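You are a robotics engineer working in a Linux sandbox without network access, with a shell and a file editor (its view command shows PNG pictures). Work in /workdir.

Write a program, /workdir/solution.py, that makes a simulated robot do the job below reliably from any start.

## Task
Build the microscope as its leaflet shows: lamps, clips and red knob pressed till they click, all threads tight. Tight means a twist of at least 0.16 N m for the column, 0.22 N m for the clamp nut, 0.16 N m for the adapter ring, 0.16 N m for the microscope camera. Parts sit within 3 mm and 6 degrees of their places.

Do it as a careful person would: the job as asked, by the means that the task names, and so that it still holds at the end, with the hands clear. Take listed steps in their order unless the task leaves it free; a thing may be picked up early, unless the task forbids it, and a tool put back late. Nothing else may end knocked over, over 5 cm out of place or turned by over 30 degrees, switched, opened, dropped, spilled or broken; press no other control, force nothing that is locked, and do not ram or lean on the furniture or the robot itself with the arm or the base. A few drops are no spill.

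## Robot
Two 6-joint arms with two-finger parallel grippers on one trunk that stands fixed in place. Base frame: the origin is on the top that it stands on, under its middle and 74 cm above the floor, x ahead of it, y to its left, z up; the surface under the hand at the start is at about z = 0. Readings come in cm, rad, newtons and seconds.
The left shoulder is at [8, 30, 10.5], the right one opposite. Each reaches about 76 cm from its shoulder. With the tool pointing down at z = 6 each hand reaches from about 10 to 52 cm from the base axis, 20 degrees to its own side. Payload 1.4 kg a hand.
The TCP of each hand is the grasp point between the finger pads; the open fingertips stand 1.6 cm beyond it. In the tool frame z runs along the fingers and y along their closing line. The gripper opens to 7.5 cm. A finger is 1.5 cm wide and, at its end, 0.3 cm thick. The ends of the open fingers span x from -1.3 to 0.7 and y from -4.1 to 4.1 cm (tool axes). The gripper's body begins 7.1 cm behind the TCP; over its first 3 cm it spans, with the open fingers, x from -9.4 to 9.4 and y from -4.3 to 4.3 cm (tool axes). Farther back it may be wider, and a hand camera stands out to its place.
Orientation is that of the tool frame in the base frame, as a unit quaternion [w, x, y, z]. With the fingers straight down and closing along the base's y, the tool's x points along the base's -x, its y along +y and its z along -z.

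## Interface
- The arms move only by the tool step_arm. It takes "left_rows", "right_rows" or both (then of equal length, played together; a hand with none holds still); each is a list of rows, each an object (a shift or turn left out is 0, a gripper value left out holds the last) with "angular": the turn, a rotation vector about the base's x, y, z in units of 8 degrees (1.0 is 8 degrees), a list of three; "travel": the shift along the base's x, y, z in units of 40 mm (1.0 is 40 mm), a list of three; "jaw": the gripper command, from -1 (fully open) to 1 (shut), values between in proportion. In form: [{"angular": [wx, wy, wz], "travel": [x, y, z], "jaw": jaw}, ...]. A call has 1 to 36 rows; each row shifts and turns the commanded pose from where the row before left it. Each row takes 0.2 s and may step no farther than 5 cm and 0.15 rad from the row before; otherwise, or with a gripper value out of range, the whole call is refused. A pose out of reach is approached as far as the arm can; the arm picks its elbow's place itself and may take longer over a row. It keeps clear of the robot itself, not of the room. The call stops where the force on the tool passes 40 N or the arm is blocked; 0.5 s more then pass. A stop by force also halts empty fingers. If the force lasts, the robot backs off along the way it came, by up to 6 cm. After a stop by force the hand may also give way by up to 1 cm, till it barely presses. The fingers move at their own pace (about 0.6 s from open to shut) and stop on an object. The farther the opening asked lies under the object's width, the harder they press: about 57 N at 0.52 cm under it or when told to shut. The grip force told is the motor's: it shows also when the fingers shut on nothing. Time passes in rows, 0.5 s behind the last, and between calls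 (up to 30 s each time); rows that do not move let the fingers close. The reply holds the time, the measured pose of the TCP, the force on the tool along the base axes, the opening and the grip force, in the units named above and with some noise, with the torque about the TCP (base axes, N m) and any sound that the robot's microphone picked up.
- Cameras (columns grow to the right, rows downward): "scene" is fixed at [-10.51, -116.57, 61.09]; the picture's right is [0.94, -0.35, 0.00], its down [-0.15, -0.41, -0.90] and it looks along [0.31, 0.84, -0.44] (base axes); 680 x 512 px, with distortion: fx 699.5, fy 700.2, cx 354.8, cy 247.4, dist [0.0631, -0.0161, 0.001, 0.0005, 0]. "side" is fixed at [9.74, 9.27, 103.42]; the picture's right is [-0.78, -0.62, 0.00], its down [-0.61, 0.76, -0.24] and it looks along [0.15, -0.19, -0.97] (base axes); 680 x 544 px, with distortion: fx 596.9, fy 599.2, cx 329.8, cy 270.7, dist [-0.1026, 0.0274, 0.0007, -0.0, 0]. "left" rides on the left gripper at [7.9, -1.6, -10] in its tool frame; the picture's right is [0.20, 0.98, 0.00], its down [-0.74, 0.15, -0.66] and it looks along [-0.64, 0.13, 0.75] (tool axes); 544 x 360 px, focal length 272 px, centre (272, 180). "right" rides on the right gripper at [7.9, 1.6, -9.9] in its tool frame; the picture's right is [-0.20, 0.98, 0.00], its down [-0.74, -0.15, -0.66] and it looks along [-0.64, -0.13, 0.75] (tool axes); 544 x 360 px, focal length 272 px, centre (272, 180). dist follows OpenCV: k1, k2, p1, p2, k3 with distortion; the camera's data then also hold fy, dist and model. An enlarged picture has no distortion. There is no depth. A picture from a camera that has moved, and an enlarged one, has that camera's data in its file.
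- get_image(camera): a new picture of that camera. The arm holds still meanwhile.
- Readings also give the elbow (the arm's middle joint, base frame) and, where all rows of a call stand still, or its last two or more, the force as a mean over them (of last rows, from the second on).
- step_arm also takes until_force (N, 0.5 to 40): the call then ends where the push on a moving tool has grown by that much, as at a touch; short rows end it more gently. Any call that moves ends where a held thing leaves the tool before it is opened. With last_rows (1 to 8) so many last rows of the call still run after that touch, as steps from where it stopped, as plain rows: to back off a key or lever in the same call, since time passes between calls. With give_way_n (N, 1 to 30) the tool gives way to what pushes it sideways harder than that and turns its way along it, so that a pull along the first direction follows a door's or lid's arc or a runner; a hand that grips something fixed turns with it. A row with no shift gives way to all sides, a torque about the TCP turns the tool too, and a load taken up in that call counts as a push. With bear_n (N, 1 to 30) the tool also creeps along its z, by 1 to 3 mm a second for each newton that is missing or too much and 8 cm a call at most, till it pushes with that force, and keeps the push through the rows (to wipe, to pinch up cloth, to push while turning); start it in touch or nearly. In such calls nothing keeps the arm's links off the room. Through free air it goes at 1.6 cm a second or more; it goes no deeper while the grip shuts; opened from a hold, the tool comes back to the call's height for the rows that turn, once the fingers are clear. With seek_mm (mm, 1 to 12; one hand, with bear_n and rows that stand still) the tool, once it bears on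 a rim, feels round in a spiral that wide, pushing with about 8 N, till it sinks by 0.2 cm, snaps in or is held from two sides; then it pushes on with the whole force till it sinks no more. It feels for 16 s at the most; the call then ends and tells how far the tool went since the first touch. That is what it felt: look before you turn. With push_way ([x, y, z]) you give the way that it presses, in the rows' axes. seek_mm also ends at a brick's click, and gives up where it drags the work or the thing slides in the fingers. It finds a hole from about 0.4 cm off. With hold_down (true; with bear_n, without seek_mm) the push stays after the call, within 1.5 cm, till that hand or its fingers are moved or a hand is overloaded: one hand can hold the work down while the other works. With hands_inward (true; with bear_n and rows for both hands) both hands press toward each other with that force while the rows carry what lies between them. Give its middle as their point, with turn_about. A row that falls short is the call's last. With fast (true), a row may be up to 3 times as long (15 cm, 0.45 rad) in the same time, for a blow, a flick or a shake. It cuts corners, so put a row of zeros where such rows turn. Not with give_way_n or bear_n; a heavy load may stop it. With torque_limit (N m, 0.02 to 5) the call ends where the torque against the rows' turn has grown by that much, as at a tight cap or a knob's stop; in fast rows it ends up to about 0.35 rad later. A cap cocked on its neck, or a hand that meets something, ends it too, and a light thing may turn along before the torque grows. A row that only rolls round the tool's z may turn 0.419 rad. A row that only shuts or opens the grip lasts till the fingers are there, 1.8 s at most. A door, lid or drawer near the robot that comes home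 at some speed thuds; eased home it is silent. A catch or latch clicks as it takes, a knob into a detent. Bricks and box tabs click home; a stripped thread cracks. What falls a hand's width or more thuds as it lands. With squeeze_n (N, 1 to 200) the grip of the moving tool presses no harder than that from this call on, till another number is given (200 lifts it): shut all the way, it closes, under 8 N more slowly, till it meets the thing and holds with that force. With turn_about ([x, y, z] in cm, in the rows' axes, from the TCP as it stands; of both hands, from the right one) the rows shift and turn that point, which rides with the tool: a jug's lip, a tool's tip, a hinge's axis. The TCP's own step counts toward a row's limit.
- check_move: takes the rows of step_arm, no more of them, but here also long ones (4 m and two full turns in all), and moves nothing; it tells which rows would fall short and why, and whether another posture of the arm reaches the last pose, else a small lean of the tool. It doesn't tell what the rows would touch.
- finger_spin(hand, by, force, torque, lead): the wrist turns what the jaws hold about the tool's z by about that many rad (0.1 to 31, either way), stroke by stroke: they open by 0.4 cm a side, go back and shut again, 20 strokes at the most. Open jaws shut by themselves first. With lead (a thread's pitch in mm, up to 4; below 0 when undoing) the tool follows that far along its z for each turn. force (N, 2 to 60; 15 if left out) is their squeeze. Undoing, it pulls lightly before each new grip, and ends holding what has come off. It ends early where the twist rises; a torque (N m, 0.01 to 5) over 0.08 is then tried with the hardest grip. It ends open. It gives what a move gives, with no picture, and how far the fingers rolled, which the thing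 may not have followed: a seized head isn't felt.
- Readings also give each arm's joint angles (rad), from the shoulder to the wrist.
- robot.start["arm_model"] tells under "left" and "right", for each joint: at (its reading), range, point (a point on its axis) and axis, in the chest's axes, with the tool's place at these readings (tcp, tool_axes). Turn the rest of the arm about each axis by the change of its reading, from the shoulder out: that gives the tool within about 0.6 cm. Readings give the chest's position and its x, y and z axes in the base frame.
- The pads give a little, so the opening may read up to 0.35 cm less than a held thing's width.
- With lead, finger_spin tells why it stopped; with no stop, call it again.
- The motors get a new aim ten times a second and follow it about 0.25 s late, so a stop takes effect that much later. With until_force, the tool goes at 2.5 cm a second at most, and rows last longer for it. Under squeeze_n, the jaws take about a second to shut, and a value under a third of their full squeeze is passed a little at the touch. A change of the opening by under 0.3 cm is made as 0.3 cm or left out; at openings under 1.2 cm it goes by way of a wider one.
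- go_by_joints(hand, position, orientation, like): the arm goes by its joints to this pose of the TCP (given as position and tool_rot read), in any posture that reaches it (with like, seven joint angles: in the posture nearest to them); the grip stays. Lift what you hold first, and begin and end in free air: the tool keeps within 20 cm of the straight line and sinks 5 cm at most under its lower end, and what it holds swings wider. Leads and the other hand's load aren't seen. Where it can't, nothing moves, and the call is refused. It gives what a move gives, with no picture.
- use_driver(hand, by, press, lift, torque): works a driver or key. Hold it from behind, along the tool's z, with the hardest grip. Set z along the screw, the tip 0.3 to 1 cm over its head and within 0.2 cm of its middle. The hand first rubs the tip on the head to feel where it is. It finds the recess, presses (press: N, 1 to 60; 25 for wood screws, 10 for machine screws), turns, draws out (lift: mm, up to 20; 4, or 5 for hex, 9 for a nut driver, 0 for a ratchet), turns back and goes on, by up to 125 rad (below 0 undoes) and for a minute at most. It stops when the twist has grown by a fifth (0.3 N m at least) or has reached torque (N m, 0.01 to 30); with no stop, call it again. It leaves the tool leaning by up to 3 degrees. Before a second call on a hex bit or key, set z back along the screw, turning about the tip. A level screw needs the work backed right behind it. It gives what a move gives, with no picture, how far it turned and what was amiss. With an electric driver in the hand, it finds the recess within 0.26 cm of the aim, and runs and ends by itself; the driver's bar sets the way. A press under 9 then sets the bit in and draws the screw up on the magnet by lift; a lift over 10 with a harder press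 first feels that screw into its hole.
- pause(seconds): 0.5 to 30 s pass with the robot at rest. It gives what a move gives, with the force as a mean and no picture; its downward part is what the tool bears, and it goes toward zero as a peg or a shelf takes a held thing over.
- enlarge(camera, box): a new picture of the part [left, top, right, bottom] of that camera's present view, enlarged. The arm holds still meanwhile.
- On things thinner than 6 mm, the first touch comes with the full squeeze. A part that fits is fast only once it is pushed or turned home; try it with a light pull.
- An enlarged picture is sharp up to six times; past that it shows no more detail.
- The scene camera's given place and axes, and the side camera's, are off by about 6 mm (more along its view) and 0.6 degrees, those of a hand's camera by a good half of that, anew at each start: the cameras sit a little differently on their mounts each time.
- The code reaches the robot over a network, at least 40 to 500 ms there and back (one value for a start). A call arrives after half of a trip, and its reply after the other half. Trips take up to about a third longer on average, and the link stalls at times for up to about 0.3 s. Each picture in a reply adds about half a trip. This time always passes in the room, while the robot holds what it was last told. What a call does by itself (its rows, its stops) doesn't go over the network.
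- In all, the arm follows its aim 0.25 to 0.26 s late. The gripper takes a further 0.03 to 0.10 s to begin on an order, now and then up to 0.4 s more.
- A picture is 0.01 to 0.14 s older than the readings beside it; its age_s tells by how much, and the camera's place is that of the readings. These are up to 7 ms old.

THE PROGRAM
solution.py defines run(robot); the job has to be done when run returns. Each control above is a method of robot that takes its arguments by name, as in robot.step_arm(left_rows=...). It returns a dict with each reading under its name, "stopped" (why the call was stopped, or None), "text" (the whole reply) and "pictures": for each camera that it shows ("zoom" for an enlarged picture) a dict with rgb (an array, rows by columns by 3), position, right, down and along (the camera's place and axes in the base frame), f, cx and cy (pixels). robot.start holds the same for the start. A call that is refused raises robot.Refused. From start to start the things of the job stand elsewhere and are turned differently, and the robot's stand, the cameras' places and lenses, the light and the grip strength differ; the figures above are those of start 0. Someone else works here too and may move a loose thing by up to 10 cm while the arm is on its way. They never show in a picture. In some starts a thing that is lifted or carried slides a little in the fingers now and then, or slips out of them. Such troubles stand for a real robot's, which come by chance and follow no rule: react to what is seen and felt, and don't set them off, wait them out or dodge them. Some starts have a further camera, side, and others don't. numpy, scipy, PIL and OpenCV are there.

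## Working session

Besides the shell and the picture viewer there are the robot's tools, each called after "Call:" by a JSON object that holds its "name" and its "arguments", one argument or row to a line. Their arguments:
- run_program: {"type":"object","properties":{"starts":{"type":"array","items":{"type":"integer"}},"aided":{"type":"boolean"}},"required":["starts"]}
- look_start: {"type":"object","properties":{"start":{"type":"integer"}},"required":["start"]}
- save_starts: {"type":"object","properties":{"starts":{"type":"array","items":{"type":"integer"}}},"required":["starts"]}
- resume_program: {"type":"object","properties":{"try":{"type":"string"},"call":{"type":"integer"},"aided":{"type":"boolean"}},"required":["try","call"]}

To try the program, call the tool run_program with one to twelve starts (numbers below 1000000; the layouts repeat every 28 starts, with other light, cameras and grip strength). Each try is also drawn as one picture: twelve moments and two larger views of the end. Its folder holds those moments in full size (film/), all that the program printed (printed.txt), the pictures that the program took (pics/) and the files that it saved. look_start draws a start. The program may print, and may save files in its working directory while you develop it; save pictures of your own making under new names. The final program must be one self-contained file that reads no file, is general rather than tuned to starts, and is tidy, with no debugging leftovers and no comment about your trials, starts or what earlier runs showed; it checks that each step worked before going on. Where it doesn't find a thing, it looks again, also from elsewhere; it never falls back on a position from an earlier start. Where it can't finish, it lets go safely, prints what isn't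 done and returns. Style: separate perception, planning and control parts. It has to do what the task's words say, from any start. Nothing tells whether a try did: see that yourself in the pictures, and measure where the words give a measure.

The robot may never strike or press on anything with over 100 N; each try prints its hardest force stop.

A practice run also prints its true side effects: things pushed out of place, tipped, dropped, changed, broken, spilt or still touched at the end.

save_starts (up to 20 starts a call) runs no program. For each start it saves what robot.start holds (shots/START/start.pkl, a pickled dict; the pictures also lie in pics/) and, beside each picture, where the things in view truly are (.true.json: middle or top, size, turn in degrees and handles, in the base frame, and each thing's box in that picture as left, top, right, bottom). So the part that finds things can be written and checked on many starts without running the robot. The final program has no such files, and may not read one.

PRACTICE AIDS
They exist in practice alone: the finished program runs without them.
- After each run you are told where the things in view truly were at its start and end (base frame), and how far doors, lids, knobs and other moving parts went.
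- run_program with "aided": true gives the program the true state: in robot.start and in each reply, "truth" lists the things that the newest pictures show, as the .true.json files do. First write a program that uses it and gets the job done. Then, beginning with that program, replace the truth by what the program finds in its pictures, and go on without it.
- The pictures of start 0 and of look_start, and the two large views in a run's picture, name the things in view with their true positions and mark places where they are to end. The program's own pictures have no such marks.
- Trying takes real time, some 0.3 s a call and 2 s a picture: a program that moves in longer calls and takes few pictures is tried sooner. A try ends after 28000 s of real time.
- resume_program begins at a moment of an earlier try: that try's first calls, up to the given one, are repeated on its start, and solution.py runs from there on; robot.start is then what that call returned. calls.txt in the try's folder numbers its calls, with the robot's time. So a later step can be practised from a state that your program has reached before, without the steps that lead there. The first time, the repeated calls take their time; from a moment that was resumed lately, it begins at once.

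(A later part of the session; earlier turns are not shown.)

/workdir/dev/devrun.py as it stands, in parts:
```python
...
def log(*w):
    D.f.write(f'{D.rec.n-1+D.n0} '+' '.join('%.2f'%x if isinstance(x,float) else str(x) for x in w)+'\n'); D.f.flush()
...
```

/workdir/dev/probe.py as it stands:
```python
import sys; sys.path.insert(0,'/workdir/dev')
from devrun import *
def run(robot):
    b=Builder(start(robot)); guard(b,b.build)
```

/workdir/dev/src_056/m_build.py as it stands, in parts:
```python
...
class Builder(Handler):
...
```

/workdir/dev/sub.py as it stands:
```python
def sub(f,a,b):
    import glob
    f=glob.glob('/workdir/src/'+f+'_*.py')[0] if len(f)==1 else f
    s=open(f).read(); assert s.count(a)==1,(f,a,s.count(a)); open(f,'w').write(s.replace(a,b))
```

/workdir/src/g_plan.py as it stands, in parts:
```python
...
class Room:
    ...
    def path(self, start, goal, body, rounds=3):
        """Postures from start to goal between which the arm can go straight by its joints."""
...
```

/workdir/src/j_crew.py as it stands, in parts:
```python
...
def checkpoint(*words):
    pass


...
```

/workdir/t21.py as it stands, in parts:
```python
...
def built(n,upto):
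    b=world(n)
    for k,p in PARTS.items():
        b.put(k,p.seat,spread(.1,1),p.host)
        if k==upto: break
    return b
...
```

```bash
cd /workdir && python - <<'E'
import sys; sys.path.insert(0,'dev')
from sub import sub
sub('m','''            except (Trouble, np.linalg.LinAlgError) as trouble:
                log("TROUBLE", trouble)
''','''            except (Trouble, ValueError) as trouble:
                self.tell(f"Setback: {trouble}.")
                log("TROUBLE", trouble)
''')
sub('m','''                self.done.append(name)
                checkpoint(self, name)
''','''                self.done.append(name)
                self.tell(f"The {name} is home.")
                checkpoint(self, name)
''')
sub('m','''    def left_to_do(self):''','''    def tell(self, news):
        print(f"{max(arm.reply['time'] for arm in self.arms.values()):5.0f} s  {news}")

    def left_to_do(self):''')
sub('m','''            with suppress(Trouble):
                step()
        print(f"Stopped: {trouble}. Not done: {', '.join(self.left_to_do()) or 'the last look, standing back'}.")''','''            with suppress(Exception):
                step()
        self.tell(f"Stopped: {trouble}. Not done: {', '.join(self.left_to_do()) or 'the last look, standing back'}.")''')
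sub('m','''        print("The microscope is built.")
    except (Trouble, np.linalg.LinAlgError) as trouble:''','''        builder.tell("The microscope is built.")
    except Exception as trouble:''')
E
cat >> dev/devrun.py <<'E'
Builder.tell=lambda s,n: None
E
cat dev/smoke.py | head -60; (timeout 550 python dev/smoke.py 24 > /tmp/s24.txt 2>&1 &  timeout 550 python dev/smoke.py 5 > /tmp/s5.txt 2>&1; wait); tail -5 /tmp/s24.txt /tmp/s5.txt
```

```text
"""python dev/smoke.py LAYOUT... [-v]: the whole job on a kinematic robot without eyes"""
import sys,time,traceback,resource; sys.path[:0]=['/workdir','/workdir/dev','/workdir/src']
from t3 import world
from fake import Fake
import m_build; from m_build import *
np.set_printoptions(suppress=True,precision=2,linewidth=200)
V='-v' in sys.argv
class Rob(Fake):
    n=0; width={}
    def rep(s):
        r=dict(s.start,time=s.t,stopped=None,pictures={},text='heard: snap')
        for h in SIDE:
            q=joints_for(h,s.T[h]); r[h+'_joint angles']=np.insert(q,2,0); r[h+'_finger_gap']=s.g[h] or s.width.get(h,0)
        s.n+=1; return r
class F: sound=True; count=100; share=1
class Vw:
    def __init__(s,h): s.hand=h
def run(n):
    rob=Rob(n); b=Builder(rob); B=b.belief; W=world(n); out=[]
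    def log(*w):
        l=' '.join('%.1f'%x if isinstance(x,float) else str(x) for x in w)
        if V and w[0] not in('remeasured','aligned','lowered','at grasp','in hand','width','let go'): print(rob.n,l,flush=True)
        if w[0] in('TROUBLE','DETOUR'): out.append(l[:60] if w[0]=='TROUBLE' else 'D:'+b.load.name[:6]+('h' if w[-1] else 't'))
    for m in list(sys.modules.values()):
        if '/src/' in (getattr(m,'__file__','') or ''): m.log=log
    E=b.eyes; E.picture=lambda h:Vw(h); E.close_up=lambda h,*a:Vw(h); E.measure_fingers=lambda v:0; E.measure_all=lambda v:{}
    def measure(v,name,least=0):
        E.seen.add(B.root(name)); B.cov[B.slots[name],B.slots[name]]*=0.01; return F
    E.measure=measure
    def search(v,name,*a):
        if rob.n<8: return False
        B.put(name,W.local[name],spread(.1,1)); return True
    E.search=search
    so=b.shut_on
    def shut_on(name,t,sq): rob.width[t.hand]=t.grip.width-.1; so(name,t,sq)
    b.shut_on=shut_on
    ot=Screwing.__dict__.get('_turn') or Screwing.turn; Screwing._turn=ot
    def turn(s,end,sq):
        rob.width[s.arm.hand]=s.turning.grip.width-.1; Arm.twist=lambda a,p:0.5 if s.height<0 and (not s.on_lens or b.busy) else .03
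        r=ot(s,end,sq); B.local[s.name][2,3]=max(B.local[s.name][2,3]-.2,PARTS[s.name].seat[2,3]-.06); return r
    Screwing.turn=turn
    sec=b.secure
    def secure(w):
        for k,y in zip(ARMS,(-6,-9,-9.5) if 'camera' not in b.done else (2,2,2)): B.local[k]=PARTS[k].seat@upright(0,0,0,y*DEG)
        sd=b.swing
        def swing(name,yaw=0):
            sd(name,yaw)
            if 'camera' in b.done:
                for k in ARMS: B.local[k]=PARTS[k].seat
        b.swing=swing; sec(w); b.swing=sd
    b.secure=secure
    t0=time.process_time()
    try: b.build(); end='OK'
    except Trouble as e: end='FAIL '+str(e)
    except Exception: end='CRASH '+traceback.format_exc()[-900:]
    print(n,end,len(b.done),'calls',rob.n,'cpu %d'%(time.process_time()-t0),'rss %d'%(resource.getrusage(0).ru_maxrss/1e3),out[:12],flush=True)
for n in [int(a) for a in sys.argv[1:] if a.isdigit()]: run(n)tail: option used in invalid context -- 5
```

```bash
cd /workdir && cat /tmp/s24.txt /tmp/s5.txt; python dev/build.py && cp solution.py dev/solution_057.py
```

```text
   48 s  The knob is home.
   77 s  The plate is home.
  100 s  The clip 1 is home.
  124 s  The clip 2 is home.
  151 s  The lamp 1 is home.
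  151 s  Setback: no way to take the lamp 2.
  184 s  The lamp 2 is home.
  245 s  The column is home.
  273 s  The collar is home.
  303 s  The lamp bracket is home.
  336 s  The spacer is home.
  364 s  The ring light is home.
  396 s  The focus arm is home.
  442 s  The screen bracket is home.
  468 s  The washer is home.
  549 s  The nut is home.
  580 s  The lens is home.
  724 s  The adapter is home.
 1017 s  The camera is home.
 1101 s  The monitor is home.
24 OK 19 calls 537 cpu 171 rss 127 ['TROUBLE no way to take the lamp 2', 'D:screenh', 'D:monitot']
   50 s  The knob is home.
   76 s  The plate is home.
  109 s  The clip 1 is home.
  131 s  The clip 2 is home.
  160 s  The lamp 1 is home.
  184 s  The lamp 2 is home.
  245 s  The column is home.
  272 s  The collar is home.
  302 s  The lamp bracket is home.
  335 s  The spacer is home.
  361 s  The ring light is home.
  393 s  The focus arm is home.
  422 s  The screen bracket is home.
  445 s  The washer is home.
  525 s  The nut is home.
  556 s  The lens is home.
  696 s  The adapter is home.
  990 s  The camera is home.
 1080 s  The monitor is home.
5 OK 19 calls 521 cpu 151 rss 125 ['D:monitot']
3443 lines
```

Call:
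{"name": "run_program", "arguments": {
  "starts": [108,101]
}}

```text
start 108: the program ran to its end; ended at 2147 s after 1195 calls; force stops 0; side effects: none; picture: runs/057_start108/film.png
truly, at the start (base frame, cm): microscope base middle [28.9, -6.7, 2.0], turned -95.0 degrees; stage plate middle [18.8, -38.3, 1.8], turned -94.0 degrees; collar middle [15.7, 9.5, 0.6], turned -82.0 degrees; lamp bracket middle [30.6, 8.5, 1.0], turned -91.0 degrees; ring light middle [44.8, -25.1, 1.1], turned -74.0 degrees; spacer tube middle [30.8, 16.4, 2.3], turned -86.0 degrees; focus arm middle [30.4, -22.1, 2.0], turned -89.0 degrees; screen bracket middle [43.7, 18.1, 0.9], turned -96.0 degrees; brass washer middle [21.0, -30.2, 1.7], turned -94.0 degrees; zoom lens middle [31.8, 22.6, 4.8], turned -107.0 degrees; small monitor middle [34.1, -40.5, 4.4], turned -94.0 degrees; stage clip middle [27.1, -39.4, 1.9], turned -94.0 degrees; spot lamp middle [27.4, -29.7, 4.4], turned -94.0 degrees; stage clip middle [26.8, -43.9, 1.9], turned -94.0 degrees; spot lamp middle [27.1, -34.4, 4.4], turned -94.0 degrees; dimmer knob middle [35.8, 16.5, 0.9], turned -89.0 degrees
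truly, at the end (base frame, cm): microscope base middle [28.9, -6.7, 2.0], turned -95.0 degrees; stage plate middle [26.4, -6.5, 2.3], turned -35.0 degrees; collar middle [36.4, -7.3, 8.2], turned -137.0 degrees; lamp bracket middle [30.6, -6.8, 9.8], turned -95.0 degrees; ring light middle [26.4, -6.4, 10.1], turned 13.0 degrees; spacer tube middle [36.4, -7.3, 13.0], turned -144.0 degrees; focus arm middle [30.9, -6.8, 17.2], turned -95.0 degrees; screen bracket middle [35.8, -14.1, 20.2], turned -95.0 degrees; brass washer middle [36.4, -7.3, 21.0], turned -139.0 degrees; zoom lens middle [26.4, -6.4, 17.0], turned 81.0 degrees; small monitor middle [35.6, -16.7, 23.5], turned -95.0 degrees; stage clip middle [29.1, -4.5, 3.1], turned -95.0 degrees; spot lamp middle [32.4, -1.1, 5.6], turned -96.0 degrees; stage clip middle [28.7, -8.8, 3.1], turned -96.0 degrees; spot lamp middle [31.4, -12.7, 5.6], turned -95.0 degrees; dimmer knob middle [19.9, -11.7, 3.2], turned -43.0 degrees
  193 s  The knob is home.
  243 s  The plate is home.
  284 s  The clip 1 is home.
  327 s  The clip 2 is home.
  373 s  The lamp 1 is home.
  428 s  The lamp 2 is home.
  628 s  The column is home.
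  675 s  The collar is home.
  722 s  The lamp bracket is home.
  767 s  The spacer is home.
  773 s  Setback: the ring light is not where it should be.
  821 s  The ring light is home.
  861 s  The focus arm is home.
  945 s  The screen bracket is home.
  988 s  The washer is home.
 1269 s  The nut is home.
 1311 s  The lens is home.
 1518 s  The adapter is home.
 1748 s  Setback: no way to take the lens.
 2018 s  The camera is home.
 2127 s  The monitor is home.
 2147 s  The microscope is built.

start 101: the program ran to its end; ended at 2102 s after 1115 calls; force stops 0; side effects: none; picture: runs/057_start101/film.png
truly, at the start (base frame, cm): microscope base middle [30.4, -7.2, 2.0], turned -86.0 degrees; stage plate middle [27.9, -39.9, 1.8], turned -80.0 degrees; collar middle [15.4, 3.3, 0.6], turned -80.0 degrees; lamp bracket middle [29.3, 7.8, 1.0], turned -89.0 degrees; ring light middle [43.3, -20.2, 1.1], turned -90.0 degrees; spacer tube middle [28.0, 18.0, 2.3], turned -72.0 degrees; focus arm middle [29.1, -20.4, 2.0], turned -90.0 degrees; screen bracket middle [46.1, 9.4, 0.9], turned -90.0 degrees; brass washer middle [28.1, -31.6, 1.7], turned -80.0 degrees; zoom lens middle [41.6, 26.4, 4.8], turned -87.0 degrees; small monitor middle [43.2, -38.3, 4.4], turned -80.0 degrees; stage clip middle [36.2, -39.0, 1.9], turned -80.0 degrees; spot lamp middle [34.1, -29.5, 4.4], turned -80.0 degrees; stage clip middle [37.0, -43.4, 1.9], turned -80.0 degrees; spot lamp middle [34.9, -34.1, 4.4], turned -80.0 degrees; dimmer knob middle [36.3, 15.4, 0.9], turned -77.0 degrees
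truly, at the end (base frame, cm): microscope base middle [30.4, -7.2, 2.0], turned -86.0 degrees; stage plate middle [27.9, -7.3, 2.3], turned -40.0 degrees; collar middle [37.9, -6.7, 8.2], turned -46.0 degrees; lamp bracket middle [32.2, -7.1, 9.8], turned -86.0 degrees; ring light middle [27.9, -7.4, 10.1], turned -58.0 degrees; spacer tube middle [37.9, -6.7, 13.0], turned -65.0 degrees; focus arm middle [32.5, -7.1, 17.2], turned -86.0 degrees; screen bracket middle [38.4, -13.5, 20.2], turned -85.0 degrees; brass washer middle [37.9, -6.7, 21.0], turned -32.0 degrees; zoom lens middle [27.9, -7.4, 17.0], turned -73.0 degrees; small monitor middle [38.6, -16.1, 23.5], turned -85.0 degrees; stage clip middle [30.3, -5.0, 3.1], turned -86.0 degrees; spot lamp middle [33.1, -1.2, 5.6], turned -87.0 degrees; stage clip middle [30.6, -9.4, 3.1], turned -86.0 degrees; spot lamp middle [33.8, -12.7, 5.6], turned -87.0 degrees; dimmer knob middle [22.3, -13.5, 3.2], turned 157.0 degrees
  139 s  The knob is home.
  194 s  The plate is home.
  248 s  The clip 1 is home.
  295 s  The clip 2 is home.
  360 s  The lamp 1 is home.
  412 s  The lamp 2 is home.
  602 s  The column is home.
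  653 s  The collar is home.
  674 s  Setback: the left arm was stopped on its way: stopped in row 6 (left hand): the held thing left the tool; the commanded pose is now the measured one.
  745 s  The lamp bracket is home.
  800 s  The spacer is home.
  847 s  The ring light is home.
  892 s  The focus arm is home.
  942 s  The screen bracket is home.
  986 s  The washer is home.
 1286 s  The nut is home.
 1337 s  The lens is home.
 1535 s  The adapter is home.
 1954 s  The camera is home.
 2081 s  The monitor is home.
 2101 s  The microscope is built.
```

View /workdir/runs/057_start108/film.png

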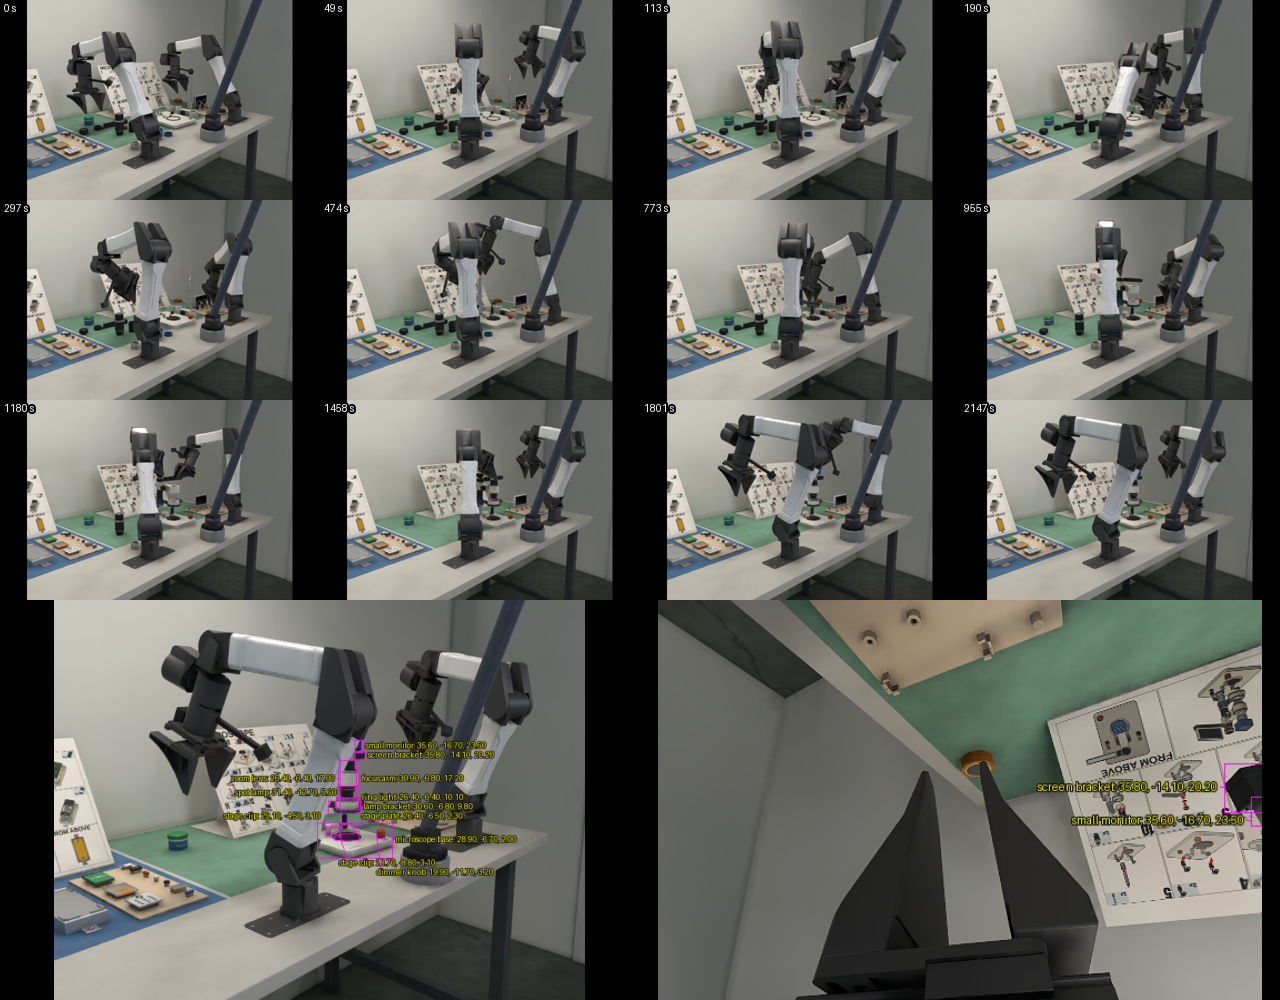

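```bash
cd /workdir && cat src/l_screw.py
```

```text
from k_job import *

# =====================================================================================
# The job, part 2: threads.
# =====================================================================================


class Screwing:
    """One hand at a part on its thread, turning it stroke by stroke; at is the hand's angle along the stroke."""

    def __init__(self, crew, name):
        self.crew, self.belief, self.name, self.thread = crew, crew.belief, name, PARTS[name].thread
        self.on_lens, self.twists = "lens" in self.belief.lineage(name), []
        self.turning = self.prepare(*self.choose())
        self.arm, self.at, self.turned = crew.arms[self.turning.hand], self.turning.length / 2, 0.0
        log("TURN", name, self.arm.hand, self.turning.lean / DEG, self.turning.length / DEG, self.turning.grip.tip)
        room = crew.room(self.arm.hand, other_arm=not crew.may_move(OTHER[self.arm.hand]))
        self.hover = way_out(room, self.arc(self.at)[0], self.turning.body)
        if self.hover is None:
            raise NoWay(f"no way to the {name}")
        self.arm.open(self.turning.grip.round_about)
        crew.go(self.arm.hand, self.arm.posture(self.hover), self.turning.arc(0, self.turning.length)[::3])
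        crew.eyes.measure_all(crew.eyes.picture(self.arm.hand))
        if not self.look() and not crew.confirm(name, OTHER[self.arm.hand]):
            raise Missing(name)
        self.arm.line(self.arc(self.at)[0])

    def choose(self):
        """How one hand is to turn the part, and how the other one is to hold what would turn along."""
        belief, name, drags = self.belief, self.name, self.thread.drags
        ways = ([way for _, way in steadied_turnings(belief, name, self.crew.planner)] if drags else
                [(turning, None) for turning in turnings(belief, name)])
        for turning, taking in ways[:25]:
            stops = [(turning, turning.tool(turning.length / 2, 0.1))]
            stops += [(taking, belief.place(drags) @ taking.hold)] if drags else []
            if all(way_out(self.crew.room(way.hand, other_arm=False), tool, way.body) is not None for way, tool in stops):
                return turning, taking
        raise NoWay(f"no way to turn the {name}")

    def prepare(self, turning, taking):
        if taking:
            self.crew.steady([(0, taking)])
        return turning

    @property
    def height(self):
        return self.crew.miss_of(self.name)[2]

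    def arc(self, end):
        return self.turning.arc(self.at, end, self.height)[1:]

    def look(self):
        foot = points_of(self.name, self.belief.place(self.name) @ upright(0, 0, -1), (-1, 5.5))
        return self.crew.inspect(self.arm.hand, self.name, foot)

    def square(self, angle):
        """The first angle from a given one on at which the fingers meet the part's faces squarely."""
        if is_round(self.name):
            return angle
        yaw = yaw_of(self.belief.place(self.name)) - self.turning.facing
        return angle + (self.turning.first - angle - yaw + 3 * DEG) % (np.pi / 2) - 3 * DEG

    def reach_back(self, start):
        """Swing the open hand to where the next stroke can begin."""
        for opening in (self.turning.grip.round_about, None):
            goal = self.square(start)
            if opening or abs(goal - self.at) > 2 * DEG:
                self.arm.line(*self.arc(goal), step=1.9, opening=opening)
                self.at = goal
                self.look()

    def steered(self, tools):
        """Strokes on the lens tend to swing the focus arm round the column: lean against that on the way."""
        if not self.on_lens or self.crew.busy:
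            return tools
        swing = np.clip(1.5 * ARM_LENGTH * self.crew.miss_of("focus arm")[5], -0.8, 0.8)
        aside = swing * self.belief.place("focus arm")[:3, 0]
        return [shifted(tool, -aside * min(1, (len(tools) - 1 - i) / 2)) for i, tool in enumerate(tools)]

    def turn(self, end, squeeze):
        """Grip the part if need be, and turn it; tells the twist at the end, or None if the fingers came off."""
        arm, belief, angle = self.arm, self.belief, end - self.at
        grip = dict(opening=0, squeeze_n=squeeze) if belief.opening[arm.hand] > self.turning.grip.width + 0.4 else {}
        try:
            arm.line(*self.steered(self.arc(end)), push=2, step=1.9, rest=1, **grip)
            twist = np.sign(angle) * arm.twist(belief.place(self.name)[:3, 3])
        except Trouble:
            twist, short = None, rotvec(arm.tool @ inv(self.turning.tool(end)))[2]
            end, angle = end - short, angle - short
        self.at, self.turned = end, self.turned + max(angle, 0.1)
        descent = min(self.thread.pitch * angle / (2 * np.pi), max(self.height, 0))
        belief.local[self.name] = belief.local[self.name] @ upright(0, 0, -descent, -angle)
        belief.loosen(self.name, spread((0.008, 0.008, 0.04 * abs(angle)), (0.2, 0.2, 5 * shows_yaw(self.name))))
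        belief.loosen("base", in_plane(belief.place("base"), 0.01, 0.05, 0, 0))
        self.crew.allow_creep(0.8 if self.on_lens else 0.35)
        self.twists.append(twist or 0.0)
        log("turn", angle / DEG, twist, arm.force, self.crew.miss_of("focus arm")[5] / DEG if self.on_lens else 0.0, self.height, belief.opening[arm.hand])
        return twist

    def stroke(self, squeeze, most=np.inf):
        """One stroke, in short pieces where it may meet a firm seat; tells the twist at its end."""
        self.reach_back(max(0, (self.turning.length - most) / 2) if is_round(self.name) else 0)
        end, wary = min(self.turning.length, self.at + most), self.height < 0.17 and not self.on_lens
        for angle in np.linspace(self.at, end, 2 + int((end - self.at) / (36 * DEG)) * wary)[1:]:
            twist = self.turn(angle, squeeze)
            if twist is None or twist > 0.24:
                break
        return twist or 0.0

    def run_down(self, turns):
        """Make some turns, or fewer if the part meets with a twist; tells whether it did."""
        goal = self.turned + 2 * np.pi * turns
        while self.turned < goal:
            if self.stroke(self.thread.squeeze) > 0.24:
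                return True
        return False

    def tighten(self):
        """Turn on till a fresh grip, too, meets with more than the twist that is asked for and the arm's own friction."""
        squeeze = self.thread.squeeze
        for _ in range(8):
            if not self.run_down(9):
                raise Trouble(f"the {self.name} turns without getting tight")
            twist = self.stroke(squeeze, 25 * DEG)
            friction = np.clip(np.median(self.twists[:5]), 0.03, 0.15)
            if max(twist - 0.2, np.mean(sorted(self.twists[-10:])[-4:]) - friction - 0.06) > self.thread.tight:
                return
            squeeze = min(squeeze * (1.25 if twist > 0.2 else 1), 200)
        raise Trouble(f"the {self.name} doesn't get tight")

    def leave(self):
        self.arm.line(*self.arc(self.turning.length / 2), step=1.9, opening=self.turning.grip.round_about)
        self.look()
        self.arm.line(self.hover)
        self.crew.let_be()


class Ratchet(Screwing):
    """A hand at the camera, whose lens lies loosely in its arm.

    While the other hand holds the lens, a turn of the camera draws both threads between them tight; while it doesn't,
    all three parts turn together."""

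    def prepare(self, turning, taking):
        self.pinch, self.holder = taking, self.crew.arms[taking.hand]
        self.low = turning.whole.first - turning.first
        self.high = self.low + turning.length
        log("RATCHET", self.low / DEG, self.high / DEG, taking.lean / DEG, taking.heading / DEG)
        return turning.whole

    def pull(self):
        """One stroke against the held lens, in short pieces; tells the greatest twist."""
        most = 0.0
        for angle in np.linspace(self.low, self.high, 2 + int((self.high - self.low) / (10 * DEG)))[1:]:
            twist = self.turn(angle, self.thread.squeeze)
            most = max(most, twist or 0.0)
            if twist is None or most > self.thread.tight + 0.2:
                break
        self.arm.relax()
        return most

    def tighten(self):
        """Pull till two strokes running meet with more than the twist asked for and the arm's own friction."""
        crew, squeeze, twists = self.crew, self.thread.squeeze, []
        self.reach_back(max(0, self.low - np.pi / 2))
        self.turn(self.low, squeeze)
        crew.busy.add(self.arm.hand)
        crew.close_on(self.thread.drags, [(0, self.pinch)], squeeze)
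        while len(twists) < 14:
            twists.append(self.pull())
            self.holder.open(self.pinch.grip.ajar)
            if len(twists) > 1 and min(twists[-2:]) > self.thread.tight + 0.2:
                return self.dismiss_holder()
            self.turn(self.low, squeeze)
            squeeze *= 1.2 if 0.2 < twists[-1] <= self.thread.tight + 0.2 else 1
            crew.shut_on(self.thread.drags, self.pinch, squeeze)
        raise Trouble(f"the {self.name} doesn't get tight")

    def dismiss_holder(self):
        self.holder.relax()
        self.holder.open(self.pinch.grip.opening)
        self.crew.withdraw(self.holder.hand)
        self.crew.park(self.holder.hand, [self.arm.posture(tool) for tool in self.turning.arc(0, self.turning.length)[::3]])
        self.crew.busy.clear()

    def face_front(self):
        """Turn the camera till it is square with the base."""
        for _ in range(6):
            self.reach_back(0)
            askew = self.crew.yaw_on_base(self.name)
            log("askew", askew / DEG)
            if abs(askew) < 1.5 * DEG:
                break
            self.turn(min((self.at + askew + 4 * DEG) % np.pi - 4 * DEG, self.turning.length), self.thread.squeeze)
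```

```bash
cd /workdir && cp dev/probe.py solution.py && rm -rf dev/src_058 && cp -r src dev/src_058
```

```text
(no output)
```

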